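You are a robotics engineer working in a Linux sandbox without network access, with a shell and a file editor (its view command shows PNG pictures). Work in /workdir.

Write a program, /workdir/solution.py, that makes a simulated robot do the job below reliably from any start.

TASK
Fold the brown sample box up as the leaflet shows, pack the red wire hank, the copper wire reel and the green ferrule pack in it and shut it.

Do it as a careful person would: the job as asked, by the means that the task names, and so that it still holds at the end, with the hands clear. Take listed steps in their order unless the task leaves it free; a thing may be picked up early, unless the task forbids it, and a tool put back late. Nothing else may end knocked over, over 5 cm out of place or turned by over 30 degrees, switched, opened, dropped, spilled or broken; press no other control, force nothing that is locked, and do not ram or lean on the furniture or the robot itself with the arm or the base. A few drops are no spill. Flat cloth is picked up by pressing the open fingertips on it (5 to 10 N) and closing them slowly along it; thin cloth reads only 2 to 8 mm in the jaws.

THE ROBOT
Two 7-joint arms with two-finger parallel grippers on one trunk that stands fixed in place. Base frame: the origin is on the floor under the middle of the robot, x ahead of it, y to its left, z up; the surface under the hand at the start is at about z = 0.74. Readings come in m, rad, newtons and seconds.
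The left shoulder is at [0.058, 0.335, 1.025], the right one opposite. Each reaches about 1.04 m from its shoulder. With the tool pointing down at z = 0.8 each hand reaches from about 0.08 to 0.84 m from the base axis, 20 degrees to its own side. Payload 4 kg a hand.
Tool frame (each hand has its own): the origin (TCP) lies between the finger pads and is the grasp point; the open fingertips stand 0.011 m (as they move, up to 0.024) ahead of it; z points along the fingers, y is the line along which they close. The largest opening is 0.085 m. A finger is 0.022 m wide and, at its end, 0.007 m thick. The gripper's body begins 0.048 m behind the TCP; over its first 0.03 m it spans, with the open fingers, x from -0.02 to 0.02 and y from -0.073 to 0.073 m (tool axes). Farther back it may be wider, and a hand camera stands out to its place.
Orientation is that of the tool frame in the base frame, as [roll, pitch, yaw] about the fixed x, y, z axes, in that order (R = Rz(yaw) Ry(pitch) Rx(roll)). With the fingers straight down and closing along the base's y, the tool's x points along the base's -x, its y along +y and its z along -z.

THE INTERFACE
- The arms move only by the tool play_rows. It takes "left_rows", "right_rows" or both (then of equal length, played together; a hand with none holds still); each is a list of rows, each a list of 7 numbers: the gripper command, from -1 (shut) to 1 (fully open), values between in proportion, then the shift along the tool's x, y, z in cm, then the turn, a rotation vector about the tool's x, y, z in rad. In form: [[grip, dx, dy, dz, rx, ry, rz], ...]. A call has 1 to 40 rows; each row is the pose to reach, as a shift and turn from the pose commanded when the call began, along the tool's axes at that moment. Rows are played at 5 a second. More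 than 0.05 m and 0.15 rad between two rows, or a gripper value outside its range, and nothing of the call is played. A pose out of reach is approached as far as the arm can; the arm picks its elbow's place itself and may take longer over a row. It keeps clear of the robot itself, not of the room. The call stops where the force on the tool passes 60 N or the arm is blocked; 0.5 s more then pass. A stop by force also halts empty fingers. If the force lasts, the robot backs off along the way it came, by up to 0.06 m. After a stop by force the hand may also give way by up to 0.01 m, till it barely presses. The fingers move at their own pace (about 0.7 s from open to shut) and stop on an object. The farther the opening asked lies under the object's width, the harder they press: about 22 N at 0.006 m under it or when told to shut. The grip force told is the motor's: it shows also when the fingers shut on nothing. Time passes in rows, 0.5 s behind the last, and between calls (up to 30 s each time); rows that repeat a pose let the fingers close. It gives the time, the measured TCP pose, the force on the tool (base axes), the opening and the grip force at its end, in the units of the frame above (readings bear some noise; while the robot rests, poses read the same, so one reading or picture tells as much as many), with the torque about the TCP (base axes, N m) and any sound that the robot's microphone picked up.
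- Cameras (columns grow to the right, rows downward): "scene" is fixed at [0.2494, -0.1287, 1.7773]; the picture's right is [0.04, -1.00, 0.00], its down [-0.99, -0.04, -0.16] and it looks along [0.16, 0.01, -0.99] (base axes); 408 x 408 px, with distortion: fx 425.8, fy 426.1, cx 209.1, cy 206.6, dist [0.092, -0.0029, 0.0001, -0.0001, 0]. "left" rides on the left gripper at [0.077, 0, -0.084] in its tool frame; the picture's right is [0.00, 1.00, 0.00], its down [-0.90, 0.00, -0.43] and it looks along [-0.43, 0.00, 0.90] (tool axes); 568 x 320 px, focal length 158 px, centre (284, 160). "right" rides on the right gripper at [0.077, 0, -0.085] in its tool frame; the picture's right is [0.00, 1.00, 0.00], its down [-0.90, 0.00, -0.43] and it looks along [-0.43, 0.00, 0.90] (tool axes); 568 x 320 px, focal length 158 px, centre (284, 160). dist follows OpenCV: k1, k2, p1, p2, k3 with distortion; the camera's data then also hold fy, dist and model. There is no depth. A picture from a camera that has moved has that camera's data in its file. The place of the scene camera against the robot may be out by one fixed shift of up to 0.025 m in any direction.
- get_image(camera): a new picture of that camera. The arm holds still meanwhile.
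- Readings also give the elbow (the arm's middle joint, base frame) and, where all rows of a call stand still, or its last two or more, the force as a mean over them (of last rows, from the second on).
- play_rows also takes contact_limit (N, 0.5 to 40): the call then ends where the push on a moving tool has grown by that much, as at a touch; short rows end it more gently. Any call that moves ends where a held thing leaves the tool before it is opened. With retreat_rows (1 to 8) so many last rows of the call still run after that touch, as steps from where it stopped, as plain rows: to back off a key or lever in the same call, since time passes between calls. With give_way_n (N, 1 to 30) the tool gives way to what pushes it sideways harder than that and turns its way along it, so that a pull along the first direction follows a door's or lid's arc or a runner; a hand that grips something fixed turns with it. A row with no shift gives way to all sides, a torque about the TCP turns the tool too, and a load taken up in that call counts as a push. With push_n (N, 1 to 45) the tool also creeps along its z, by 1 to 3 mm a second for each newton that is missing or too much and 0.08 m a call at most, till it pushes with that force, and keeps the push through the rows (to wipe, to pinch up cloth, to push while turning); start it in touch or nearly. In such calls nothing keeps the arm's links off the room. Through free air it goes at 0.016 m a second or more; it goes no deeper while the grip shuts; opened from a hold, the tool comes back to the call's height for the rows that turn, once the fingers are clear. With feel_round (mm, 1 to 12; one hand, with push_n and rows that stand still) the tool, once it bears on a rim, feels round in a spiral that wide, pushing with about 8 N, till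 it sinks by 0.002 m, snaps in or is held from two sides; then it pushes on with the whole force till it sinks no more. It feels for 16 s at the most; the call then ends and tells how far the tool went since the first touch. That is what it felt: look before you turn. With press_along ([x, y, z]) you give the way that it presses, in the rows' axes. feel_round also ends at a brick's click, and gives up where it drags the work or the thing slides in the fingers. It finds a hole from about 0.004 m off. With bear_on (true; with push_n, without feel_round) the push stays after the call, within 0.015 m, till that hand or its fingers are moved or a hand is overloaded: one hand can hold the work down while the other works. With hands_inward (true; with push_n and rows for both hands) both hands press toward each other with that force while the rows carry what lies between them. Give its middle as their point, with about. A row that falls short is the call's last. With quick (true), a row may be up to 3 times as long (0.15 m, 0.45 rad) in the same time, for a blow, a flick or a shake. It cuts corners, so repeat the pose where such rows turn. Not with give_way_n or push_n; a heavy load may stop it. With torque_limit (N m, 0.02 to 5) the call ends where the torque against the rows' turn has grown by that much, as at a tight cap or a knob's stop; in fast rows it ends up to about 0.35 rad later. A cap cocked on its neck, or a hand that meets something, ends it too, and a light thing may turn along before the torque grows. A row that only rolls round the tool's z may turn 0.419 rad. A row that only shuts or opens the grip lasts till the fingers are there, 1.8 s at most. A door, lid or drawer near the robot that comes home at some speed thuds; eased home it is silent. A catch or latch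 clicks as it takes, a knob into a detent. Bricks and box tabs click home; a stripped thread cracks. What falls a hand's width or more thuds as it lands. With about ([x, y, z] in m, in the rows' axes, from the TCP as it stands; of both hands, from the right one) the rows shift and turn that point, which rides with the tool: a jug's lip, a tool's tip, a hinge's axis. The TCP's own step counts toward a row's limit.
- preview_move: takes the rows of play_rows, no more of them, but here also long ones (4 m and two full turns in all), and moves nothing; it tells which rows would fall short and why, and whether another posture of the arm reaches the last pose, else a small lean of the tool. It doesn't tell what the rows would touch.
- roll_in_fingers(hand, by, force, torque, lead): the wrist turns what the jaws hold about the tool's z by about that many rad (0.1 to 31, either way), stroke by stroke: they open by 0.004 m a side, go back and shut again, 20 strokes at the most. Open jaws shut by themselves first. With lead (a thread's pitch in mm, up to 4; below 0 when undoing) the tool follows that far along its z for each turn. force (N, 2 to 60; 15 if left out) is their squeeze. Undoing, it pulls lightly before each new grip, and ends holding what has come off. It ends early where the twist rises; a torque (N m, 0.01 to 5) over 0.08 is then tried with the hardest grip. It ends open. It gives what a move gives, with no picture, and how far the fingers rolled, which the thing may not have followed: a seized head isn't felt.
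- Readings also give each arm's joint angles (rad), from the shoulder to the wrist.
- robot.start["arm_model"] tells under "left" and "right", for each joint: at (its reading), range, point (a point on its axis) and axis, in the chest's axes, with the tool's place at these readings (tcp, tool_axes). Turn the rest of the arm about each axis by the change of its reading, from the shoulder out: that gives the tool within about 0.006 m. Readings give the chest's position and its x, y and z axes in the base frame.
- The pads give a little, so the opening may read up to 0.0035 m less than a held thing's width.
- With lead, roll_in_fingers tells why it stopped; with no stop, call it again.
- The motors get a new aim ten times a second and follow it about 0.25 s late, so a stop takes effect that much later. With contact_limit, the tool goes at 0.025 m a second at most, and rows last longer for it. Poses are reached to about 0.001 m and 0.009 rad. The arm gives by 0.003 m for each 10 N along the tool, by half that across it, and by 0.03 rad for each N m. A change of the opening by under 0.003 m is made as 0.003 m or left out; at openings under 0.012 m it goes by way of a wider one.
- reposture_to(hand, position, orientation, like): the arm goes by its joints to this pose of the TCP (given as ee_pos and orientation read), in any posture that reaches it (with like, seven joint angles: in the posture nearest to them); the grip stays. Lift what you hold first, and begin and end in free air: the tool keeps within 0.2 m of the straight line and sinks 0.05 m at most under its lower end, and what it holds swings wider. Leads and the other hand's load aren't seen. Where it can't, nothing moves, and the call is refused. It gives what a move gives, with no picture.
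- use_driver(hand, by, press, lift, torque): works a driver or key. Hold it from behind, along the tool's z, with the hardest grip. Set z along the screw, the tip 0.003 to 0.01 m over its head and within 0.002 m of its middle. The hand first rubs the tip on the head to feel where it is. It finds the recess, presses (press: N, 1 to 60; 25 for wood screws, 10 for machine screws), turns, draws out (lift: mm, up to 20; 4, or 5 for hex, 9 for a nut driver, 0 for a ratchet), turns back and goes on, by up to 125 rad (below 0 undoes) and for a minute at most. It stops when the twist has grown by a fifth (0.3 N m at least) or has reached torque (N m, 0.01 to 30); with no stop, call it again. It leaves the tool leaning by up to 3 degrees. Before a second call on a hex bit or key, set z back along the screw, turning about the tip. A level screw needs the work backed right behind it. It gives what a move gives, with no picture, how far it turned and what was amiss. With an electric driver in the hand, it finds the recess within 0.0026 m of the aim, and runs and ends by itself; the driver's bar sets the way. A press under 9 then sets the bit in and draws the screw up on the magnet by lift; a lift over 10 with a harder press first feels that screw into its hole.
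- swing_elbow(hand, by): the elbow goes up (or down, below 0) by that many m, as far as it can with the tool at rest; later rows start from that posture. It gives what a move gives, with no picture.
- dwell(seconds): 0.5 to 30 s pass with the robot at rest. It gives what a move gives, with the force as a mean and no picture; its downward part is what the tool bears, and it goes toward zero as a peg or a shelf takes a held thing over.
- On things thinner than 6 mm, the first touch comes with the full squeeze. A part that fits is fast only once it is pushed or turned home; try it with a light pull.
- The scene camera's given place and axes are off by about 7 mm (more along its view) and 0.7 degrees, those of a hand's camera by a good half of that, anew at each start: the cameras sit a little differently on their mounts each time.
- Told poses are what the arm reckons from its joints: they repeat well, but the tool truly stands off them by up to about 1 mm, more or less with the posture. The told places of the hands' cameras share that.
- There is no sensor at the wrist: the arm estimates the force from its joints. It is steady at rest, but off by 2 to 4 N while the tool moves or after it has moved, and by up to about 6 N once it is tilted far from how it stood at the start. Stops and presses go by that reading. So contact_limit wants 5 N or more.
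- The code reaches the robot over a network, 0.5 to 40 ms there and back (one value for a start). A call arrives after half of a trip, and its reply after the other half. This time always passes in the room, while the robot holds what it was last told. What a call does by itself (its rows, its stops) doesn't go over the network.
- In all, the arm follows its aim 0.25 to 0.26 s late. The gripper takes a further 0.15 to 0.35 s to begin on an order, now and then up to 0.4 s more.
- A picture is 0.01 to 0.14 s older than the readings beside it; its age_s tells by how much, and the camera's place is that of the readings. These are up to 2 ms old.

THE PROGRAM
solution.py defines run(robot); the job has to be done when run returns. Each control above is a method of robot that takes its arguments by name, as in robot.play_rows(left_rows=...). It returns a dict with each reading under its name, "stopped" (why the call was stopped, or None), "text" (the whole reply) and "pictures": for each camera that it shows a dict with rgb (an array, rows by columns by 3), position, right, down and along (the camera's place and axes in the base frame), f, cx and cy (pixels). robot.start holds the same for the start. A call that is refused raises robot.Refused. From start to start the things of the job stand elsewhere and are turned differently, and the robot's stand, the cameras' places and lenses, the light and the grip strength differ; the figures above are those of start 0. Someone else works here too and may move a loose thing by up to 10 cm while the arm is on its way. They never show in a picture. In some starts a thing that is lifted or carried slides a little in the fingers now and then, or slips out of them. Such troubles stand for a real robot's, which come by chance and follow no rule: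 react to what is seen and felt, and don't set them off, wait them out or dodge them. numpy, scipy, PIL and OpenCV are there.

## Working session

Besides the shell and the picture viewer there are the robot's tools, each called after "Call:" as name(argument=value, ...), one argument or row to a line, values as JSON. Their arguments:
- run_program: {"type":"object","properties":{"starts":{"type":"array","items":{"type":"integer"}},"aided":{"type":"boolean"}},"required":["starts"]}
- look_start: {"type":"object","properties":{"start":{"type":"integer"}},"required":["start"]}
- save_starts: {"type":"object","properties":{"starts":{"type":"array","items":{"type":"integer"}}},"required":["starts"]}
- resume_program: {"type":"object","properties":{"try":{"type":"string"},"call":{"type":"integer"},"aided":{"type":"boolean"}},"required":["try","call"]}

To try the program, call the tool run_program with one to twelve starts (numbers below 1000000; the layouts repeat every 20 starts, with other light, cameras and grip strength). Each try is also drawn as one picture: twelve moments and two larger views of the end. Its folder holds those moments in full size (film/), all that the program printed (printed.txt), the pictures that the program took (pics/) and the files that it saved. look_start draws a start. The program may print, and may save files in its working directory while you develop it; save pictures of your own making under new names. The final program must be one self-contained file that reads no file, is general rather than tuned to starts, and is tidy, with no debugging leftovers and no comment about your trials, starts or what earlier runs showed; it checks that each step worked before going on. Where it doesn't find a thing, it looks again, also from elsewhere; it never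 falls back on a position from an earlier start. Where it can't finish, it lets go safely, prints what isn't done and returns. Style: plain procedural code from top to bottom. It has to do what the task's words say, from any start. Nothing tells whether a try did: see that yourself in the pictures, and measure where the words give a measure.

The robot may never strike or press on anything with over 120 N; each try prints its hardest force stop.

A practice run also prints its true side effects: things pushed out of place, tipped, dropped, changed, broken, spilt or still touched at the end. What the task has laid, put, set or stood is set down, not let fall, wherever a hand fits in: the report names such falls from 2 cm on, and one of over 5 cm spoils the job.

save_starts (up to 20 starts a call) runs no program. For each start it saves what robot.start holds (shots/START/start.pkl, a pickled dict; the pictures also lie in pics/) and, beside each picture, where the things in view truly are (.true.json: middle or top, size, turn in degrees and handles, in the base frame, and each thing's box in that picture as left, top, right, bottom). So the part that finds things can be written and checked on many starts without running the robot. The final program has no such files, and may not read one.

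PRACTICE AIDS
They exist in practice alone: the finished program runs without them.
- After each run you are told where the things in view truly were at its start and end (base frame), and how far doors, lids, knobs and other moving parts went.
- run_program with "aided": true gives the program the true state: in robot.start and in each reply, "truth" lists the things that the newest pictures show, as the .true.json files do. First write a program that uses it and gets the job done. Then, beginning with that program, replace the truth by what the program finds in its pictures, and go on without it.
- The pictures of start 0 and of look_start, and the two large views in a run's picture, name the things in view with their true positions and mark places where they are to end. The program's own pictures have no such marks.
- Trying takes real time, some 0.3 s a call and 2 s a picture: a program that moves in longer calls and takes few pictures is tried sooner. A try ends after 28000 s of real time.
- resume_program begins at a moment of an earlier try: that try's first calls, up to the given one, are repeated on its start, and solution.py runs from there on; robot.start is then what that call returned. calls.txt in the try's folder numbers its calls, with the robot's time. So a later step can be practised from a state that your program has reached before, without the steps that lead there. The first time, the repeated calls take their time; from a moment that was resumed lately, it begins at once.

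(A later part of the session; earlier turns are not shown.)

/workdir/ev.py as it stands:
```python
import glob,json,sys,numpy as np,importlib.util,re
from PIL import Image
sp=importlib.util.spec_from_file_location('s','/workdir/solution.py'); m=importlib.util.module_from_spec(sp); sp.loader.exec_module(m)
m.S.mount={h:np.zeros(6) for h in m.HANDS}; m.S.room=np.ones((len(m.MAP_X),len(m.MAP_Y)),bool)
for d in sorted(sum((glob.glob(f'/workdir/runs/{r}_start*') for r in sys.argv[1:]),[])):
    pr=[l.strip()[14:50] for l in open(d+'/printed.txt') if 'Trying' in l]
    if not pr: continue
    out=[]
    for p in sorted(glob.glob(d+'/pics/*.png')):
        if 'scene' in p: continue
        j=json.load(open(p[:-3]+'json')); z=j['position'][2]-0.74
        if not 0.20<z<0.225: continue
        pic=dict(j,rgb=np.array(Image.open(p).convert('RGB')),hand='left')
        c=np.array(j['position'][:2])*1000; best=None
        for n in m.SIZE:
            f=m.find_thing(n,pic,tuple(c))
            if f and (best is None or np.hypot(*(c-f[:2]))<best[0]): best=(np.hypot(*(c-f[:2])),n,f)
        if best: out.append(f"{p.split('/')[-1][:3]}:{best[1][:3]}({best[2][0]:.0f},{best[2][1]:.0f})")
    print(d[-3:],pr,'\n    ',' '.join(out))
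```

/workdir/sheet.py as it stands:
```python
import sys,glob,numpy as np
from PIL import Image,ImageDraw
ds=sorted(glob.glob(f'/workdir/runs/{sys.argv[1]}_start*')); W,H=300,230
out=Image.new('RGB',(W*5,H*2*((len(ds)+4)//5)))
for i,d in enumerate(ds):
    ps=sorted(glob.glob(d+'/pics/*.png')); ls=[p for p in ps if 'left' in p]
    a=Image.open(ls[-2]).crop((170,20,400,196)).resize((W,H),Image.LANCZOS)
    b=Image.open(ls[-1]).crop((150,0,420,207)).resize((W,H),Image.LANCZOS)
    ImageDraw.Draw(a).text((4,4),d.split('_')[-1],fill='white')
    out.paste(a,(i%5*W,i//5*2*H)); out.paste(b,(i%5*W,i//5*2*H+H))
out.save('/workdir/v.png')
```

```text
truly, at the start (base frame, m): brown sample box middle [0.509, -0.19, 0.741], turned 179.0 degrees; red wire hank middle [0.525, 0.155, 0.749], turned -123.0 degrees; brown sample box inside top [0.509, -0.192, 0.743], turned 179.0 degrees; copper wire reel middle [0.319, -0.114, 0.75], turned -10.0 degrees; green ferrule pack middle [0.376, 0.202, 0.75], turned -142.0 degrees; brown sample box lid middle [0.507, -0.411, 0.741], turned to 0.0 degrees (shut 90.0, open 0.0); brown sample box back wall middle [0.508, -0.303, 0.741], turned to -0.0 degrees (shut 90.0, open 0.0); brown sample box left lid wing middle [0.604, -0.416, 0.741], turned to 0.0 degrees (shut 90.0, open 0.0); brown sample box inner wall middle [0.51, -0.017, 0.741], turned to -0.0 degrees (shut 90.0, open 0.0); brown sample box left back ear middle [0.616, -0.304, 0.741], turned to 0.0 degrees (shut 90.0, open 0.0); brown sample box right lid wing middle [0.409, -0.414, 0.741], turned to 0.0 degrees (shut 90.0, open 0.0); brown sample box right back ear middle [0.4, -0.302, 0.741], turned to 0.0 degrees (shut 90.0, open 0.0); brown sample box wall top middle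 [0.51, -0.047, 0.741], turned to -0.0 degrees (shut 90.0, open 0.0); brown sample box lid flap middle [0.506, -0.515, 0.741], turned to 0.0 degrees (shut 90.0, open 0.0); brown sample box front wall middle [0.51, -0.077, 0.741], turned to -0.0 degrees (shut 90.0, open 0.0); brown sample box left side middle [0.617, -0.191, 0.741], turned to -0.0 degrees (shut 90.0, open 0.0)
truly, at the end (base frame, m): brown sample box wall top middle [0.446, 0.019, 0.795], turned to 89.3 degrees (shut 90.0, open 0.0); brown sample box lid middle [0.446, -0.072, 0.794], turned to 92.4 degrees (shut 90.0, open 0.0); brown sample box lid flap middle [0.446, 0.01, 0.772], turned to 87.3 degrees (shut 90.0, open 0.0); brown sample box front wall middle [0.446, 0.022, 0.768], turned to 89.5 degrees (shut 90.0, open 0.0); brown sample box inner wall middle [0.446, 0.015, 0.768], turned to 89.9 degrees (shut 90.0, open 0.0); brown sample box back wall middle [0.445, -0.153, 0.768], turned to 87.6 degrees (shut 90.0, open 0.0); brown sample box right lid wing middle [0.37, -0.068, 0.774], turned to 94.5 degrees (shut 90.0, open 0.0); brown sample box left side middle [0.527, -0.066, 0.768], turned to 89.8 degrees (shut 90.0, open 0.0); brown sample box right side middle [0.364, -0.064, 0.768], turned to 89.9 degrees (shut 90.0, open 0.0); leaflet middle [0.806, -0.279, 0.873], turned -90.0 degrees
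truly, parts that move: brown sample box lid turns from 90 (shut) to 0 (open) degrees: 0 at the start, -1.3 to 92.4 on the way, 92.4 at the end; brown sample box back wall turns from 90 (shut) to 0 (open) degrees: -0 at the start, -0.1 to 90.5 on the way, 87.6 at the end; brown sample box left lid wing turns from 90 (shut) to 0 (open) degrees: 0 at the start, 0 to 158.2 on the way, 93.7 at the end; brown sample box inner wall turns from 90 (shut) to 0 (open) degrees: -0 at the start, -0 to 108.9 on the way, 89.9 at the end; brown sample box left back ear turns from 90 (shut) to 0 (open) degrees: 0 at the start, -60.8 to 158.1 on the way, 89.5 at the end; brown sample box right lid wing turns from 90 (shut) to 0 (open) degrees: 0 at the start, 0 to 159.5 on the way, 94.5 at the end; brown sample box right back ear turns from 90 (shut) to 0 (open) degrees: 0 at the start, -68.2 to 153.7 on the way, 89.5 at the end; brown sample box wall top turns from 90 (shut) to 0 (open) degrees: -0 at the start, -0 to 96.8 on the way, 89.3 at the end
The box is folded, packed and shut.

start 50684: the program ran to its end; ended at 895 s after 440 calls; force stops 0; side effects: none; picture: runs/066_start50684/film.png
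truly, at the start (base frame, m): brown sample box middle [0.45, -0.236, 0.741], turned 176.0 degrees; red wire hank middle [0.601, 0.062, 0.749], turned 7.0 degrees; brown sample box inside top [0.45, -0.237, 0.743], turned 176.0 degrees; copper wire reel middle [0.476, 0.065, 0.75], turned 85.0 degrees; green ferrule pack middle [0.355, 0.107, 0.75], turned 133.0 degrees; brown sample box back wall middle [0.441, -0.349, 0.741], turned to -0.0 degrees (shut 90.0, open 0.0); brown sample box left side middle [0.558, -0.244, 0.741], turned to -0.0 degrees (shut 90.0, open 0.0); brown sample box left back ear middle [0.549, -0.356, 0.741], turned to 0.0 degrees (shut 90.0, open 0.0); brown sample box right side middle [0.342, -0.227, 0.741], turned to -0.0 degrees (shut 90.0, open 0.0); brown sample box right back ear middle [0.334, -0.34, 0.741], turned to 0.0 degrees (shut 90.0, open 0.0); brown sample box front wall middle [0.458, -0.123, 0.741], turned to -0.0 degrees (shut 90.0, open 0.0); brown sample box left front ear middle [0.566, -0.131, 0.741], turned to -0.0 degrees (shut 90.0, open 0.0); brown sample box wall top middle [0.461, -0.093, 0.741], turned to -0.0 degrees (shut 90.0, open 0.0); brown sample box lid middle [0.433, -0.456, 0.741], turned to 0.0 degrees (shut 90.0, open 0.0); brown sample box right front ear middle [0.351, -0.115, 0.741], turned to -0.0 degrees (shut 90.0, open 0.0); brown sample box inner wall middle [0.463, -0.063, 0.741], turned to -0.0 degrees (shut 90.0, open 0.0)
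truly, at the end (base frame, m): brown sample box wall top middle [0.442, 0.014, 0.795], turned to 88.1 degrees (shut 90.0, open 0.0); brown sample box lid middle [0.44, -0.076, 0.794], turned to 92.4 degrees (shut 90.0, open 0.0); brown sample box lid flap middle [0.442, 0.006, 0.773], turned to 87.4 degrees (shut 90.0, open 0.0); brown sample box front wall middle [0.442, 0.018, 0.768], turned to 89.5 degrees (shut 90.0, open 0.0); brown sample box inner wall middle [0.442, 0.011, 0.769], turned to 91.1 degrees (shut 90.0, open 0.0); brown sample box back wall middle [0.439, -0.157, 0.768], turned to 87.6 degrees (shut 90.0, open 0.0); brown sample box right lid wing middle [0.364, -0.071, 0.774], turned to 92.5 degrees (shut 90.0, open 0.0); brown sample box left side middle [0.522, -0.071, 0.768], turned to 89.8 degrees (shut 90.0, open 0.0); brown sample box right side middle [0.359, -0.068, 0.768], turned to 89.8 degrees (shut 90.0, open 0.0); leaflet middle [0.785, -0.171, 0.873], turned -91.0 degrees
truly, parts that move: brown sample box back wall turns from 90 (shut) to 0 (open) degrees: -0 at the start, -0.1 to 90.5 on the way, 87.6 at the end; brown sample box left side turns from 90 (shut) to 0 (open) degrees: -0 at the start, -0 to 155.2 on the way, 89.8 at the end; brown sample box left back ear turns from 90 (shut) to 0 (open) degrees: 0 at the start, -59.1 to 156.9 on the way, 89.5 at the end; brown sample box right side turns from 90 (shut) to 0 (open) degrees: -0 at the start, -0 to 156.3 on the way, 89.8 at the end; brown sample box right back ear turns from 90 (shut) to 0 (open) degrees: 0 at the start, -63.4 to 156.6 on the way, 89.6 at the end; brown sample box front wall turns from 90 (shut) to 0 (open) degrees: -0 at the start, -0.1 to 90.9 on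 the way, 89.5 at the end; brown sample box left front ear turns from 90 (shut) to 0 (open) degrees: -0 at the start, -59.1 to 157.7 on the way, 89.6 at the end; brown sample box wall top turns from 90 (shut) to 0 (open) degrees: -0 at the start, -0.3 to 96.8 on the way, 88.1 at the end
The box is folded, packed and shut.

start 50806: the program ran to its end; ended at 861 s after 415 calls; force stops 0; side effects: none; picture: runs/066_start50806/film.png
truly, at the start (base frame, m): brown sample box middle [0.389, -0.13, 0.741], turned 166.0 degrees; red wire hank middle [0.436, 0.182, 0.749], turned 72.0 degrees; brown sample box inside top [0.389, -0.132, 0.743], turned 166.0 degrees; copper wire reel middle [0.633, 0.008, 0.75], turned 76.0 degrees; green ferrule pack middle [0.314, 0.123, 0.75], turned 12.0 degrees; brown sample box left side middle [0.494, -0.156, 0.741], turned to -0.0 degrees (shut 90.0, open 0.0); leaflet middle [0.721, -0.267, 0.873], turned -76.0 degrees; brown sample box left back ear middle [0.467, -0.265, 0.741], turned to 0.0 degrees (shut 90.0, open 0.0); brown sample box inner wall middle [0.431, 0.038, 0.741], turned to -0.0 degrees (shut 90.0, open 0.0); brown sample box wall top middle [0.423, 0.009, 0.741], turned to -0.0 degrees (shut 90.0, open 0.0); brown sample box left front ear middle [0.521, -0.047, 0.741], turned to -0.0 degrees (shut 90.0, open 0.0); brown sample box back wall middle [0.362, -0.24, 0.741], turned to -0.0 degrees (shut 90.0, open 0.0); brown sample box front wall middle [0.416, -0.02, 0.741], turned to -0.0 degrees (shut 90.0, open 0.0); brown sample box left lid wing middle [0.43, -0.372, 0.741], turned to 0.0 degrees (shut 90.0, open 0.0); brown sample box right front ear middle [0.311, 0.005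, 0.741], turned to -0.0 degrees (shut 90.0, open 0.0); brown sample box lid middle [0.336, -0.345, 0.741], turned to 0.0 degrees (shut 90.0, open 0.0)
truly, at the end (base frame, m): brown sample box wall top middle [0.401, 0.064, 0.795], turned to 89.7 degrees (shut 90.0, open 0.0); brown sample box lid middle [0.397, -0.026, 0.794], turned to 92.4 degrees (shut 90.0, open 0.0); brown sample box lid flap middle [0.401, 0.056, 0.772], turned to 87.3 degrees (shut 90.0, open 0.0); brown sample box front wall middle [0.401, 0.067, 0.768], turned to 89.5 degrees (shut 90.0, open 0.0); brown sample box inner wall middle [0.401, 0.06, 0.768], turned to 89.5 degrees (shut 90.0, open 0.0); brown sample box back wall middle [0.393, -0.107, 0.768], turned to 87.6 degrees (shut 90.0, open 0.0); brown sample box right side middle [0.316, -0.016, 0.768], turned to 89.8 degrees (shut 90.0, open 0.0); brown sample box left side middle [0.479, -0.023, 0.768], turned to 90.5 degrees (shut 90.0, open 0.0); leaflet middle [0.721, -0.267, 0.873], turned -76.0 degrees
truly, parts that move: brown sample box left side turns from 90 (shut) to 0 (open) degrees: -0 at the start, -0 to 157.4 on the way, 90.5 at the end; brown sample box left back ear turns from 90 (shut) to 0 (open) degrees: 0 at the start, -66.8 to 156.7 on the way, 89.6 at the end; brown sample box inner wall turns from 90 (shut) to 0 (open) degrees: -0 at the start, -0 to 108.7 on the way, 89.5 at the end; brown sample box wall top turns from 90 (shut) to 0 (open) degrees: -0 at the start, -0 to 97.2 on the way, 89.7 at the end; brown sample box left front ear turns from 90 (shut) to 0 (open) degrees: -0 at the start, -66.8 to 156.6 on the way, 89.6 at the end; brown sample box back wall turns from 90 (shut) to 0 (open)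 degrees: -0 at the start, -0.1 to 90.5 on the way, 87.6 at the end; brown sample box front wall turns from 90 (shut) to 0 (open) degrees: -0 at the start, -0.1 to 90.8 on the way, 89.5 at the end; brown sample box left lid wing turns from 90 (shut) to 0 (open) degrees: 0 at the start, 0 to 162.4 on the way, 96.3 at the end
The box is folded, packed and shut.

start 50928: the program ran to its end; ended at 873 s after 427 calls; force stops 0; side effects: none; picture: runs/066_start50928/film.png
truly, at the start (base frame, m): brown sample box middle [0.485, -0.161, 0.741], turned -171.0 degrees; red wire hank middle [0.555, 0.08, 0.749], turned 102.0 degrees; brown sample box inside top [0.486, -0.163, 0.743], turned -171.0 degrees; copper wire reel middle [0.572, 0.196, 0.75], turned 42.0 degrees; green ferrule pack middle [0.439, 0.112, 0.75], turned -161.0 degrees; brown sample box back wall middle [0.503, -0.273, 0.741], turned to -0.0 degrees (shut 90.0, open 0.0); brown sample box left side middle [0.592, -0.144, 0.741], turned to -0.0 degrees (shut 90.0, open 0.0); brown sample box left back ear middle [0.61, -0.255, 0.741], turned to 0.0 degrees (shut 90.0, open 0.0); brown sample box right side middle [0.378, -0.178, 0.741], turned to -0.0 degrees (shut 90.0, open 0.0); brown sample box front wall middle [0.467, -0.049, 0.741], turned to -0.0 degrees (shut 90.0, open 0.0); brown sample box right back ear middle [0.397, -0.29, 0.741], turned to 0.0 degrees (shut 90.0, open 0.0); leaflet middle [0.759, -0.125, 0.873], turned -76.0 degrees; brown sample box left front ear middle [0.574, -0.033, 0.741], turned to -0.0 degrees (shut 90.0, open 0.0); brown sample box wall top middle [0.462, -0.02, 0.741], turned to -0.0 degrees (shut 90.0, open 0.0); brown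 sample box inner wall middle [0.458, 0.009, 0.741], turned to -0.0 degrees (shut 90.0, open 0.0); brown sample box lid middle [0.521, -0.38, 0.741], turned to 0.0 degrees (shut 90.0, open 0.0)
truly, at the end (base frame, m): brown sample box wall top middle [0.432, 0.027, 0.795], turned to 89.0 degrees (shut 90.0, open 0.0); brown sample box lid middle [0.435, -0.064, 0.794], turned to 92.4 degrees (shut 90.0, open 0.0); brown sample box lid flap middle [0.432, 0.019, 0.772], turned to 87.3 degrees (shut 90.0, open 0.0); brown sample box front wall middle [0.432, 0.03, 0.768], turned to 89.5 degrees (shut 90.0, open 0.0); brown sample box inner wall middle [0.432, 0.023, 0.768], turned to 90.2 degrees (shut 90.0, open 0.0); brown sample box back wall middle [0.439, -0.144, 0.768], turned to 87.6 degrees (shut 90.0, open 0.0); brown sample box right lid wing middle [0.359, -0.063, 0.774], turned to 93.2 degrees (shut 90.0, open 0.0); brown sample box left side middle [0.517, -0.053, 0.768], turned to 89.8 degrees (shut 90.0, open 0.0); brown sample box right side middle [0.354, -0.06, 0.768], turned to 89.7 degrees (shut 90.0, open 0.0); leaflet middle [0.759, -0.125, 0.873], turned -76.0 degrees
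truly, parts that move: brown sample box back wall turns from 90 (shut) to 0 (open) degrees: -0 at the start, -0.1 to 90.5 on the way, 87.6 at the end; brown sample box left side turns from 90 (shut) to 0 (open) degrees: -0 at the start, -0 to 157 on the way, 89.8 at the end; brown sample box left back ear turns from 90 (shut) to 0 (open) degrees: 0 at the start, -65.2 to 155 on the way, 89.5 at the end; brown sample box right side turns from 90 (shut) to 0 (open) degrees: -0 at the start, -0 to 151.9 on the way, 89.7 at the end; brown sample box front wall turns from 90 (shut) to 0 (open) degrees: -0 at the start, -0.1 to 91 on the way, 89.5 at the end; brown sample box right back ear turns from 90 (shut) to 0 (open) degrees: 0 at the start, -48 to 157.4 on the way, 89.6 at the end; brown sample box left front ear turns from 90 (shut) to 0 (open) degrees: -0 at the start, -65.3 to 155.4 on the way, 89.6 at the end; brown sample box wall top turns from 90 (shut) to 0 (open) degrees: -0 at the start, -0 to 96.8 on the way, 89 at the end
The box is folded, packed and shut.

start 51049: the program ran to its end; ended at 915 s after 444 calls; force stops 0; side effects: none; picture: runs/066_start51049/film.png
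truly, at the start (base frame, m): brown sample box middle [0.425, -0.169, 0.741], turned -158.0 degrees; red wire hank middle [0.664, 0.032, 0.749], turned -90.0 degrees; brown sample box inside top [0.425, -0.171, 0.743], turned -158.0 degrees; copper wire reel middle [0.51, 0.098, 0.75], turned 94.0 degrees; green ferrule pack middle [0.389, 0.187, 0.75], turned 75.0 degrees; brown sample box back wall middle [0.467, -0.274, 0.741], turned to -0.0 degrees (shut 90.0, open 0.0); brown sample box left back ear middle [0.567, -0.233, 0.741], turned to 0.0 degrees (shut 90.0, open 0.0); brown sample box left side middle [0.525, -0.129, 0.741], turned to -0.0 degrees (shut 90.0, open 0.0); brown sample box lid middle [0.508, -0.374, 0.741], turned to 0.0 degrees (shut 90.0, open 0.0); brown sample box right back ear middle [0.367, -0.314, 0.741], turned to 0.0 degrees (shut 90.0, open 0.0); brown sample box left lid wing middle [0.599, -0.341, 0.741], turned to 0.0 degrees (shut 90.0, open 0.0); brown sample box right side middle [0.324, -0.21, 0.741], turned to -0.0 degrees (shut 90.0, open 0.0); brown sample box left front ear middle [0.483, -0.024, 0.741], turned to -0.0 degrees (shut 90.0, open 0.0); brown sample box inner wall middle [0.36, -0.009, 0.741], turned to -0.0 degrees (shut 90.0, open 0.0); brown sample box right lid wing middle [0.418, -0.414, 0.741], turned to 0.0 degrees (shut 90.0, open 0.0); brown sample box wall top middle [0.371, -0.036, 0.741], turned to -0.0 degrees (shut 90.0, open 0.0)
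truly, at the end (base frame, m): brown sample box wall top middle [0.43, 0.018, 0.795], turned to 88.5 degrees (shut 90.0, open 0.0); brown sample box lid middle [0.431, -0.073, 0.794], turned to 92.4 degrees (shut 90.0, open 0.0); brown sample box lid flap middle [0.43, 0.01, 0.772], turned to 87.3 degrees (shut 90.0, open 0.0); brown sample box front wall middle [0.43, 0.021, 0.768], turned to 89.5 degrees (shut 90.0, open 0.0); brown sample box inner wall middle [0.43, 0.014, 0.769], turned to 90.7 degrees (shut 90.0, open 0.0); brown sample box back wall middle [0.433, -0.153, 0.768], turned to 87.6 degrees (shut 90.0, open 0.0); brown sample box right lid wing middle [0.355, -0.071, 0.774], turned to 93.0 degrees (shut 90.0, open 0.0); brown sample box left side middle [0.512, -0.064, 0.768], turned to 90.3 degrees (shut 90.0, open 0.0); brown sample box right side middle [0.35, -0.067, 0.768], turned to 90.3 degrees (shut 90.0, open 0.0); leaflet middle [0.805, -0.283, 0.873], turned -73.0 degrees
truly, parts that move: brown sample box back wall turns from 90 (shut) to 0 (open) degrees: -0 at the start, -0.1 to 90.5 on the way, 87.6 at the end; brown sample box left back ear turns from 90 (shut) to 0 (open) degrees: 0 at the start, -68.3 to 155.6 on the way, 89.6 at the end; brown sample box left side turns from 90 (shut) to 0 (open) degrees: -0 at the start, -0 to 157.9 on the way, 90.3 at the end; brown sample box lid turns from 90 (shut) to 0 (open) degrees: 0 at the start, -1.3 to 92.4 on the way, 92.4 at the end; brown sample box right back ear turns from 90 (shut) to 0 (open) degrees: 0 at the start, -60.4 to 157.7 on the way, 89.9 at the end; brown sample box left lid wing turns from 90 (shut) to 0 (open) degrees: 0 at the start, 0 to 161.1 on the way, 95.5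 at the end; brown sample box right side turns from 90 (shut) to 0 (open) degrees: -0 at the start, -0 to 155.4 on the way, 90.3 at the end; brown sample box left front ear turns from 90 (shut) to 0 (open) degrees: -0 at the start, -68.4 to 159 on the way, 89.6 at the end
Trying again: the copper wire reel is not in the fingers
The box is folded, packed and shut.

start 51171: the program ran to its end; ended at 971 s after 477 calls; force stops 0; side effects: none; picture: runs/066_start51171/film.png
truly, at the start (base frame, m): brown sample box middle [0.389, -0.127, 0.741], turned -178.0 degrees; red wire hank middle [0.449, 0.201, 0.749], turned -89.0 degrees; brown sample box inside top [0.39, -0.128, 0.743], turned -178.0 degrees; copper wire reel middle [0.38, 0.17, 0.75], turned -171.0 degrees; green ferrule pack middle [0.297, 0.209, 0.75], turned -152.0 degrees; brown sample box left front ear middle [0.494, -0.011, 0.741], turned to -0.0 degrees (shut 90.0, open 0.0); brown sample box left side middle [0.498, -0.123, 0.741], turned to -0.0 degrees (shut 90.0, open 0.0); brown sample box front wall middle [0.386, -0.013, 0.741], turned to -0.0 degrees (shut 90.0, open 0.0); brown sample box wall top middle [0.385, 0.016, 0.741], turned to -0.0 degrees (shut 90.0, open 0.0); brown sample box inner wall middle [0.384, 0.046, 0.741], turned to -0.0 degrees (shut 90.0, open 0.0); brown sample box left back ear middle [0.501, -0.236, 0.741], turned to 0.0 degrees (shut 90.0, open 0.0); brown sample box right front ear middle [0.278, -0.018, 0.741], turned to -0.0 degrees (shut 90.0, open 0.0); brown sample box right side middle [0.281, -0.13, 0.741], turned to -0.0 degrees (shut 90.0, open 0.0); brown sample box back wall middle [0.393, -0.24, 0.741],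 turned to -0.0 degrees (shut 90.0, open 0.0); leaflet middle [0.734, -0.162, 0.873], turned -101.0 degrees; brown sample box right back ear middle [0.285, -0.243, 0.741], turned to 0.0 degrees (shut 90.0, open 0.0)
truly, at the end (base frame, m): brown sample box wall top middle [0.42, 0.021, 0.795], turned to 89.1 degrees (shut 90.0, open 0.0); brown sample box lid middle [0.422, -0.069, 0.794], turned to 92.4 degrees (shut 90.0, open 0.0); brown sample box lid flap middle [0.421, 0.013, 0.772], turned to 87.3 degrees (shut 90.0, open 0.0); brown sample box front wall middle [0.42, 0.025, 0.768], turned to 89.5 degrees (shut 90.0, open 0.0); brown sample box inner wall middle [0.421, 0.018, 0.768], turned to 90.1 degrees (shut 90.0, open 0.0); brown sample box back wall middle [0.423, -0.15, 0.768], turned to 87.7 degrees (shut 90.0, open 0.0); brown sample box right lid wing middle [0.346, -0.067, 0.774], turned to 93.3 degrees (shut 90.0, open 0.0); brown sample box left side middle [0.504, -0.061, 0.768], turned to 89.8 degrees (shut 90.0, open 0.0); brown sample box right side middle [0.34, -0.063, 0.768], turned to 89.8 degrees (shut 90.0, open 0.0); leaflet middle [0.734, -0.162, 0.873], turned -101.0 degrees
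truly, parts that move: brown sample box left front ear turns from 90 (shut) to 0 (open) degrees: -0 at the start, -68 to 159.6 on the way, 89.6 at the end; brown sample box left side turns from 90 (shut) to 0 (open) degrees: -0 at the start, -0 to 157.8 on the way, 89.8 at the end; brown sample box front wall turns from 90 (shut) to 0 (open) degrees: -0 at the start, -0.2 to 91.1 on the way, 89.5 at the end; brown sample box wall top turns from 90 (shut) to 0 (open) degrees: -0 at the start, -0 to 96.5 on the way, 89.1 at the end; brown sample box inner wall turns from 90 (shut) to 0 (open) degrees: -0 at the start, -0 to 109.2 on the way, 90.1 at the end; brown sample box left back ear turns from 90 (shut) to 0 (open) degrees: 0 at the start, -68 to 156.2 on the way, 90 at the end; brown sample box right front ear turns from 90 (shut) to 0 (open) degrees: -0 at the start, -57.5 to 157.8 on the way, 89.6 at the end; brown sample box right side turns from 90 (shut) to 0 (open) degrees: -0 at the start, -0 to 154.6 on the way, 89.8 at the end
Trying again: the red wire hank is not in the fingers
Trying again: stopped in row 12 (left hand): the held thing left the tool; the commanded pose is now the measured one
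The box is folded, packed and shut.

start 51292: the program ran to its end; ended at 936 s after 451 calls; force stops 0; side effects: none; picture: runs/066_start51292/film.png
truly, at the start (base frame, m): brown sample box middle [0.476, -0.235, 0.741], turned -157.0 degrees; red wire hank middle [0.7, 0.108, 0.749], turned 35.0 degrees; brown sample box inside top [0.477, -0.236, 0.743], turned -157.0 degrees; copper wire reel middle [0.603, -0.029, 0.75], turned -113.0 degrees; green ferrule pack middle [0.488, 0.129, 0.75], turned 180.0 degrees; brown sample box back wall middle [0.521, -0.339, 0.741], turned to -0.0 degrees (shut 90.0, open 0.0); brown sample box left back ear middle [0.62, -0.296, 0.741], turned to 0.0 degrees (shut 90.0, open 0.0); brown sample box lid middle [0.563, -0.438, 0.741], turned to 0.0 degrees (shut 90.0, open 0.0); brown sample box right back ear middle [0.421, -0.381, 0.741], turned to 0.0 degrees (shut 90.0, open 0.0); brown sample box left lid wing middle [0.654, -0.403, 0.741], turned to 0.0 degrees (shut 90.0, open 0.0); brown sample box left side middle [0.576, -0.192, 0.741], turned to -0.0 degrees (shut 90.0, open 0.0); brown sample box right lid wing middle [0.474, -0.48, 0.741], turned to 0.0 degrees (shut 90.0, open 0.0); brown sample box right side middle [0.377, -0.277, 0.741], turned to -0.0 degrees (shut 90.0, open 0.0); leaflet middle [0.795, -0.22, 0.873], turned -87.0 degrees; brown sample box lid flap middle [0.603, -0.533, 0.741], turned to 0.0 degrees (shut 90.0, open 0.0); brown sample box front wall middle [0.432, -0.131, 0.741], turned to -0.0 degrees (shut 90.0, open 0.0)
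truly, at the end (base frame, m): brown sample box wall top middle [0.474, 0.018, 0.795], turned to 88.4 degrees (shut 90.0, open 0.0); brown sample box lid middle [0.48, -0.072, 0.794], turned to 92.4 degrees (shut 90.0, open 0.0); brown sample box lid flap middle [0.475, 0.01, 0.772], turned to 87.3 degrees (shut 90.0, open 0.0); brown sample box front wall middle [0.474, 0.022, 0.768], turned to 89.5 degrees (shut 90.0, open 0.0); brown sample box inner wall middle [0.474, 0.014, 0.769], turned to 90.8 degrees (shut 90.0, open 0.0); brown sample box right lid wing middle [0.404, -0.073, 0.774], turned to 94.4 degrees (shut 90.0, open 0.0); brown sample box back wall middle [0.485, -0.153, 0.768], turned to 87.6 degrees (shut 90.0, open 0.0); brown sample box right side middle [0.398, -0.07, 0.768], turned to 89.8 degrees (shut 90.0, open 0.0); brown sample box left side middle [0.561, -0.06, 0.768], turned to 89.9 degrees (shut 90.0, open 0.0); leaflet middle [0.795, -0.22, 0.873], turned -87.0 degrees
truly, parts that move: brown sample box back wall turns from 90 (shut) to 0 (open) degrees: -0 at the start, -0.1 to 90.5 on the way, 87.6 at the end; brown sample box left back ear turns from 90 (shut) to 0 (open) degrees: 0 at the start, -68.4 to 153.6 on the way, 89.5 at the end; brown sample box lid turns from 90 (shut) to 0 (open) degrees: 0 at the start, -0.6 to 92.4 on the way, 92.4 at the end; brown sample box right back ear turns from 90 (shut) to 0 (open) degrees: 0 at the start, -65.9 to 159.2 on the way, 89.5 at the end; brown sample box left lid wing turns from 90 (shut) to 0 (open) degrees: 0 at the start, 0 to 162.1 on the way, 96 at the end; brown sample box left side turns from 90 (shut) to 0 (open) degrees: -0 at the start, -0 to 157.9 on the way, 89.9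 at the end; brown sample box right lid wing turns from 90 (shut) to 0 (open) degrees: 0 at the start, 0 to 159.3 on the way, 94.4 at the end; brown sample box right side turns from 90 (shut) to 0 (open) degrees: -0 at the start, -0 to 157.1 on the way, 89.8 at the end
Trying again: a finger came down on something beside the copper wire reel
The box is folded, packed and shut.

start 51413: the program ran to its end; ended at 899 s after 439 calls; force stops 0; side effects: none; picture: runs/066_start51413/film.png
truly, at the start (base frame, m): brown sample box middle [0.379, -0.164, 0.741], turned 175.0 degrees; red wire hank middle [0.638, 0.117, 0.749], turned 32.0 degrees; brown sample box inside top [0.379, -0.166, 0.743], turned 175.0 degrees; copper wire reel middle [0.512, 0.056, 0.75], turned 87.0 degrees; green ferrule pack middle [0.472, 0.15, 0.75], turned 172.0 degrees; brown sample box left back ear middle [0.477, -0.286, 0.741], turned to 0.0 degrees (shut 90.0, open 0.0); brown sample box left side middle [0.487, -0.174, 0.741], turned to -0.0 degrees (shut 90.0, open 0.0); brown sample box back wall middle [0.37, -0.277, 0.741], turned to -0.0 degrees (shut 90.0, open 0.0); brown sample box left lid wing middle [0.457, -0.397, 0.741], turned to 0.0 degrees (shut 90.0, open 0.0); brown sample box lid middle [0.36, -0.385, 0.741], turned to 0.0 degrees (shut 90.0, open 0.0); brown sample box left front ear middle [0.497, -0.062, 0.741], turned to -0.0 degrees (shut 90.0, open 0.0); leaflet middle [0.767, -0.302, 0.873], turned -78.0 degrees; brown sample box right back ear middle [0.262, -0.267, 0.741], turned to 0.0 degrees (shut 90.0, open 0.0); brown sample box front wall middle [0.389, -0.051, 0.741], turned to -0.0 degrees (shut 90.0, open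 0.0); brown sample box inner wall middle [0.395, 0.008, 0.741], turned to -0.0 degrees (shut 90.0, open 0.0); brown sample box right side middle [0.272, -0.155, 0.741], turned to -0.0 degrees (shut 90.0, open 0.0)
truly, at the end (base frame, m): brown sample box wall top middle [0.439, 0.027, 0.795], turned to 89.2 degrees (shut 90.0, open 0.0); brown sample box lid middle [0.435, -0.063, 0.794], turned to 92.2 degrees (shut 90.0, open 0.0); brown sample box lid flap middle [0.438, 0.019, 0.772], turned to 87.5 degrees (shut 90.0, open 0.0); brown sample box front wall middle [0.439, 0.03, 0.768], turned to 89.5 degrees (shut 90.0, open 0.0); brown sample box inner wall middle [0.438, 0.023, 0.768], turned to 90.0 degrees (shut 90.0, open 0.0); brown sample box back wall middle [0.432, -0.144, 0.768], turned to 87.8 degrees (shut 90.0, open 0.0); brown sample box right lid wing middle [0.36, -0.057, 0.774], turned to 95.1 degrees (shut 90.0, open 0.0); brown sample box left side middle [0.517, -0.06, 0.768], turned to 89.8 degrees (shut 90.0, open 0.0); brown sample box right side middle [0.354, -0.053, 0.768], turned to 89.8 degrees (shut 90.0, open 0.0); leaflet middle [0.767, -0.302, 0.873], turned -78.0 degrees
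truly, parts that move: brown sample box left back ear turns from 90 (shut) to 0 (open) degrees: 0 at the start, -60.7 to 156.7 on the way, 91.5 at the end; brown sample box left side turns from 90 (shut) to 0 (open) degrees: -0 at the start, -0 to 155.6 on the way, 89.8 at the end; brown sample box back wall turns from 90 (shut) to 0 (open) degrees: -0 at the start, -0.2 to 90.5 on the way, 87.8 at the end; brown sample box left lid wing turns from 90 (shut) to 0 (open) degrees: 0 at the start, 0 to 160.9 on the way, 95.4 at the end; brown sample box lid turns from 90 (shut) to 0 (open) degrees: 0 at the start, -1.4 to 92.2 on the way, 92.2 at the end; brown sample box left front ear turns from 90 (shut) to 0 (open) degrees: -0 at the start, -60.7 to 157.7 on the way, 89.6 at the end; brown sample box right back ear turns from 90 (shut) to 0 (open) degrees: 0 at the start, -64.2 to 156.1 on the way, 91.5 at the end; brown sample box front wall turns from 90 (shut) to 0 (open) degrees: -0 at the start, -0.1 to 91.1 on the way, 89.5 at the end
The box is folded, packed and shut.

start 51534: the program ran to its end; ended at 892 s after 438 calls; force stops 0; side effects: none; picture: runs/066_start51534/film.png
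truly, at the start (base frame, m): brown sample box middle [0.335, -0.176, 0.741], turned -167.0 degrees; red wire hank middle [0.447, 0.138, 0.749], turned -151.0 degrees; brown sample box inside top [0.335, -0.178, 0.743], turned -167.0 degrees; copper wire reel middle [0.295, 0.139, 0.75], turned -45.0 degrees; green ferrule pack middle [0.566, 0.162, 0.75], turned -160.0 degrees; brown sample box left side middle [0.44, -0.151, 0.741], turned to -0.0 degrees (shut 90.0, open 0.0); brown sample box left back ear middle [0.466, -0.261, 0.741], turned to 0.0 degrees (shut 90.0, open 0.0); brown sample box back wall middle [0.361, -0.286, 0.741], turned to -0.0 degrees (shut 90.0, open 0.0); brown sample box left front ear middle [0.414, -0.042, 0.741], turned to -0.0 degrees (shut 90.0, open 0.0); brown sample box front wall middle [0.309, -0.066, 0.741], turned to -0.0 degrees (shut 90.0, open 0.0); brown sample box right side middle [0.23, -0.201, 0.741], turned to -0.0 degrees (shut 90.0, open 0.0); brown sample box left lid wing middle [0.482, -0.372, 0.741], turned to 0.0 degrees (shut 90.0, open 0.0); leaflet middle [0.71, -0.23, 0.873], turned -88.0 degrees; brown sample box right back ear middle [0.256, -0.31, 0.741], turned to 0.0 degrees (shut 90.0, open 0.0); brown sample box lid middle [0.386, -0.391, 0.741], turned to 0.0 degrees (shut 90.0, open 0.0); brown sample box wall top middle [0.302, -0.037, 0.741], turned to -0.0 degrees (shut 90.0, open 0.0)
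truly, at the end (base frame, m): brown sample box wall top middle [0.416, 0.032, 0.795], turned to 90.1 degrees (shut 90.0, open 0.0); brown sample box lid middle [0.418, -0.059, 0.794], turned to 92.4 degrees (shut 90.0, open 0.0); brown sample box lid flap middle [0.416, 0.023, 0.772], turned to 87.3 degrees (shut 90.0, open 0.0); brown sample box front wall middle [0.416, 0.035, 0.768], turned to 89.5 degrees (shut 90.0, open 0.0); brown sample box inner wall middle [0.416, 0.028, 0.768], turned to 89.1 degrees (shut 90.0, open 0.0); brown sample box back wall middle [0.419, -0.14, 0.768], turned to 87.6 degrees (shut 90.0, open 0.0); brown sample box left side middle [0.499, -0.05, 0.768], turned to 89.9 degrees (shut 90.0, open 0.0); brown sample box right side middle [0.336, -0.053, 0.768], turned to 89.8 degrees (shut 90.0, open 0.0); leaflet middle [0.71, -0.23, 0.873], turned -88.0 degrees
truly, parts that move: brown sample box left side turns from 90 (shut) to 0 (open) degrees: -0 at the start, -0 to 157.9 on the way, 89.9 at the end; brown sample box left back ear turns from 90 (shut) to 0 (open) degrees: 0 at the start, -68.5 to 155.7 on the way, 89.5 at the end; brown sample box back wall turns from 90 (shut) to 0 (open) degrees: -0 at the start, -0.1 to 90.5 on the way, 87.6 at the end; brown sample box left front ear turns from 90 (shut) to 0 (open) degrees: -0 at the start, -68.6 to 159.3 on the way, 89.6 at the end; brown sample box front wall turns from 90 (shut) to 0 (open) degrees: -0 at the start, -0.2 to 91 on the way, 89.5 at the end; brown sample box right side turns from 90 (shut) to 0 (open) degrees: -0 at the start, -0 to 156.8 on the way, 89.8 at the end; brown sample box left lid wing turns from 90 (shut) to 0 (open) degrees: 0 at the start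, 0 to 160.6 on the way, 95.2 at the end; brown sample box right back ear turns from 90 (shut) to 0 (open) degrees: 0 at the start, -65 to 157.4 on the way, 89.6 at the end
The box is folded, packed and shut.
```

```bash
cd /workdir && python3 sheet.py 066 && python3 ev.py 066
```

```text
321 ['stopped in row 4 (left hand): the he'] 
     023:red(540,185) 045:red(540,186) 073:cop(384,78) 091:gre(583,23) 426:red(585,227) 445:cop(385,240) 464:gre(647,23)
442 ['a finger came down on something besi'] 
     343:red(338,251) 362:cop(562,250) 381:gre(437,337) 399:gre(486,373) 401:gre(486,371)
049 ['the copper wire reel is not in the f'] 
     023:cop(507,101) 041:cop(434,104) 066:gre(391,190) 407:red(666,35) 426:cop(466,237) 445:gre(377,250)
171 ['the red wire hank is not in the fing', 'stopped in row 12 (left hand): the h'] 
     023:red(451,205) 044:cop(382,173) 046:cop(380,173) 048:red(512,139) 077:cop(377,171) 096:cop(369,230) 098:cop(369,230) 160:gre(293,210) 441:red(453,276) 460:cop(357,333) 479:gre(453,391)
292 ['a finger came down on something besi'] 
     023:cop(601,-38) 040:cop(632,-93) 054:cop(609,-71) 077:gre(487,120) 415:red(704,100) 434:cop(624,184) 452:gre(487,239)
```

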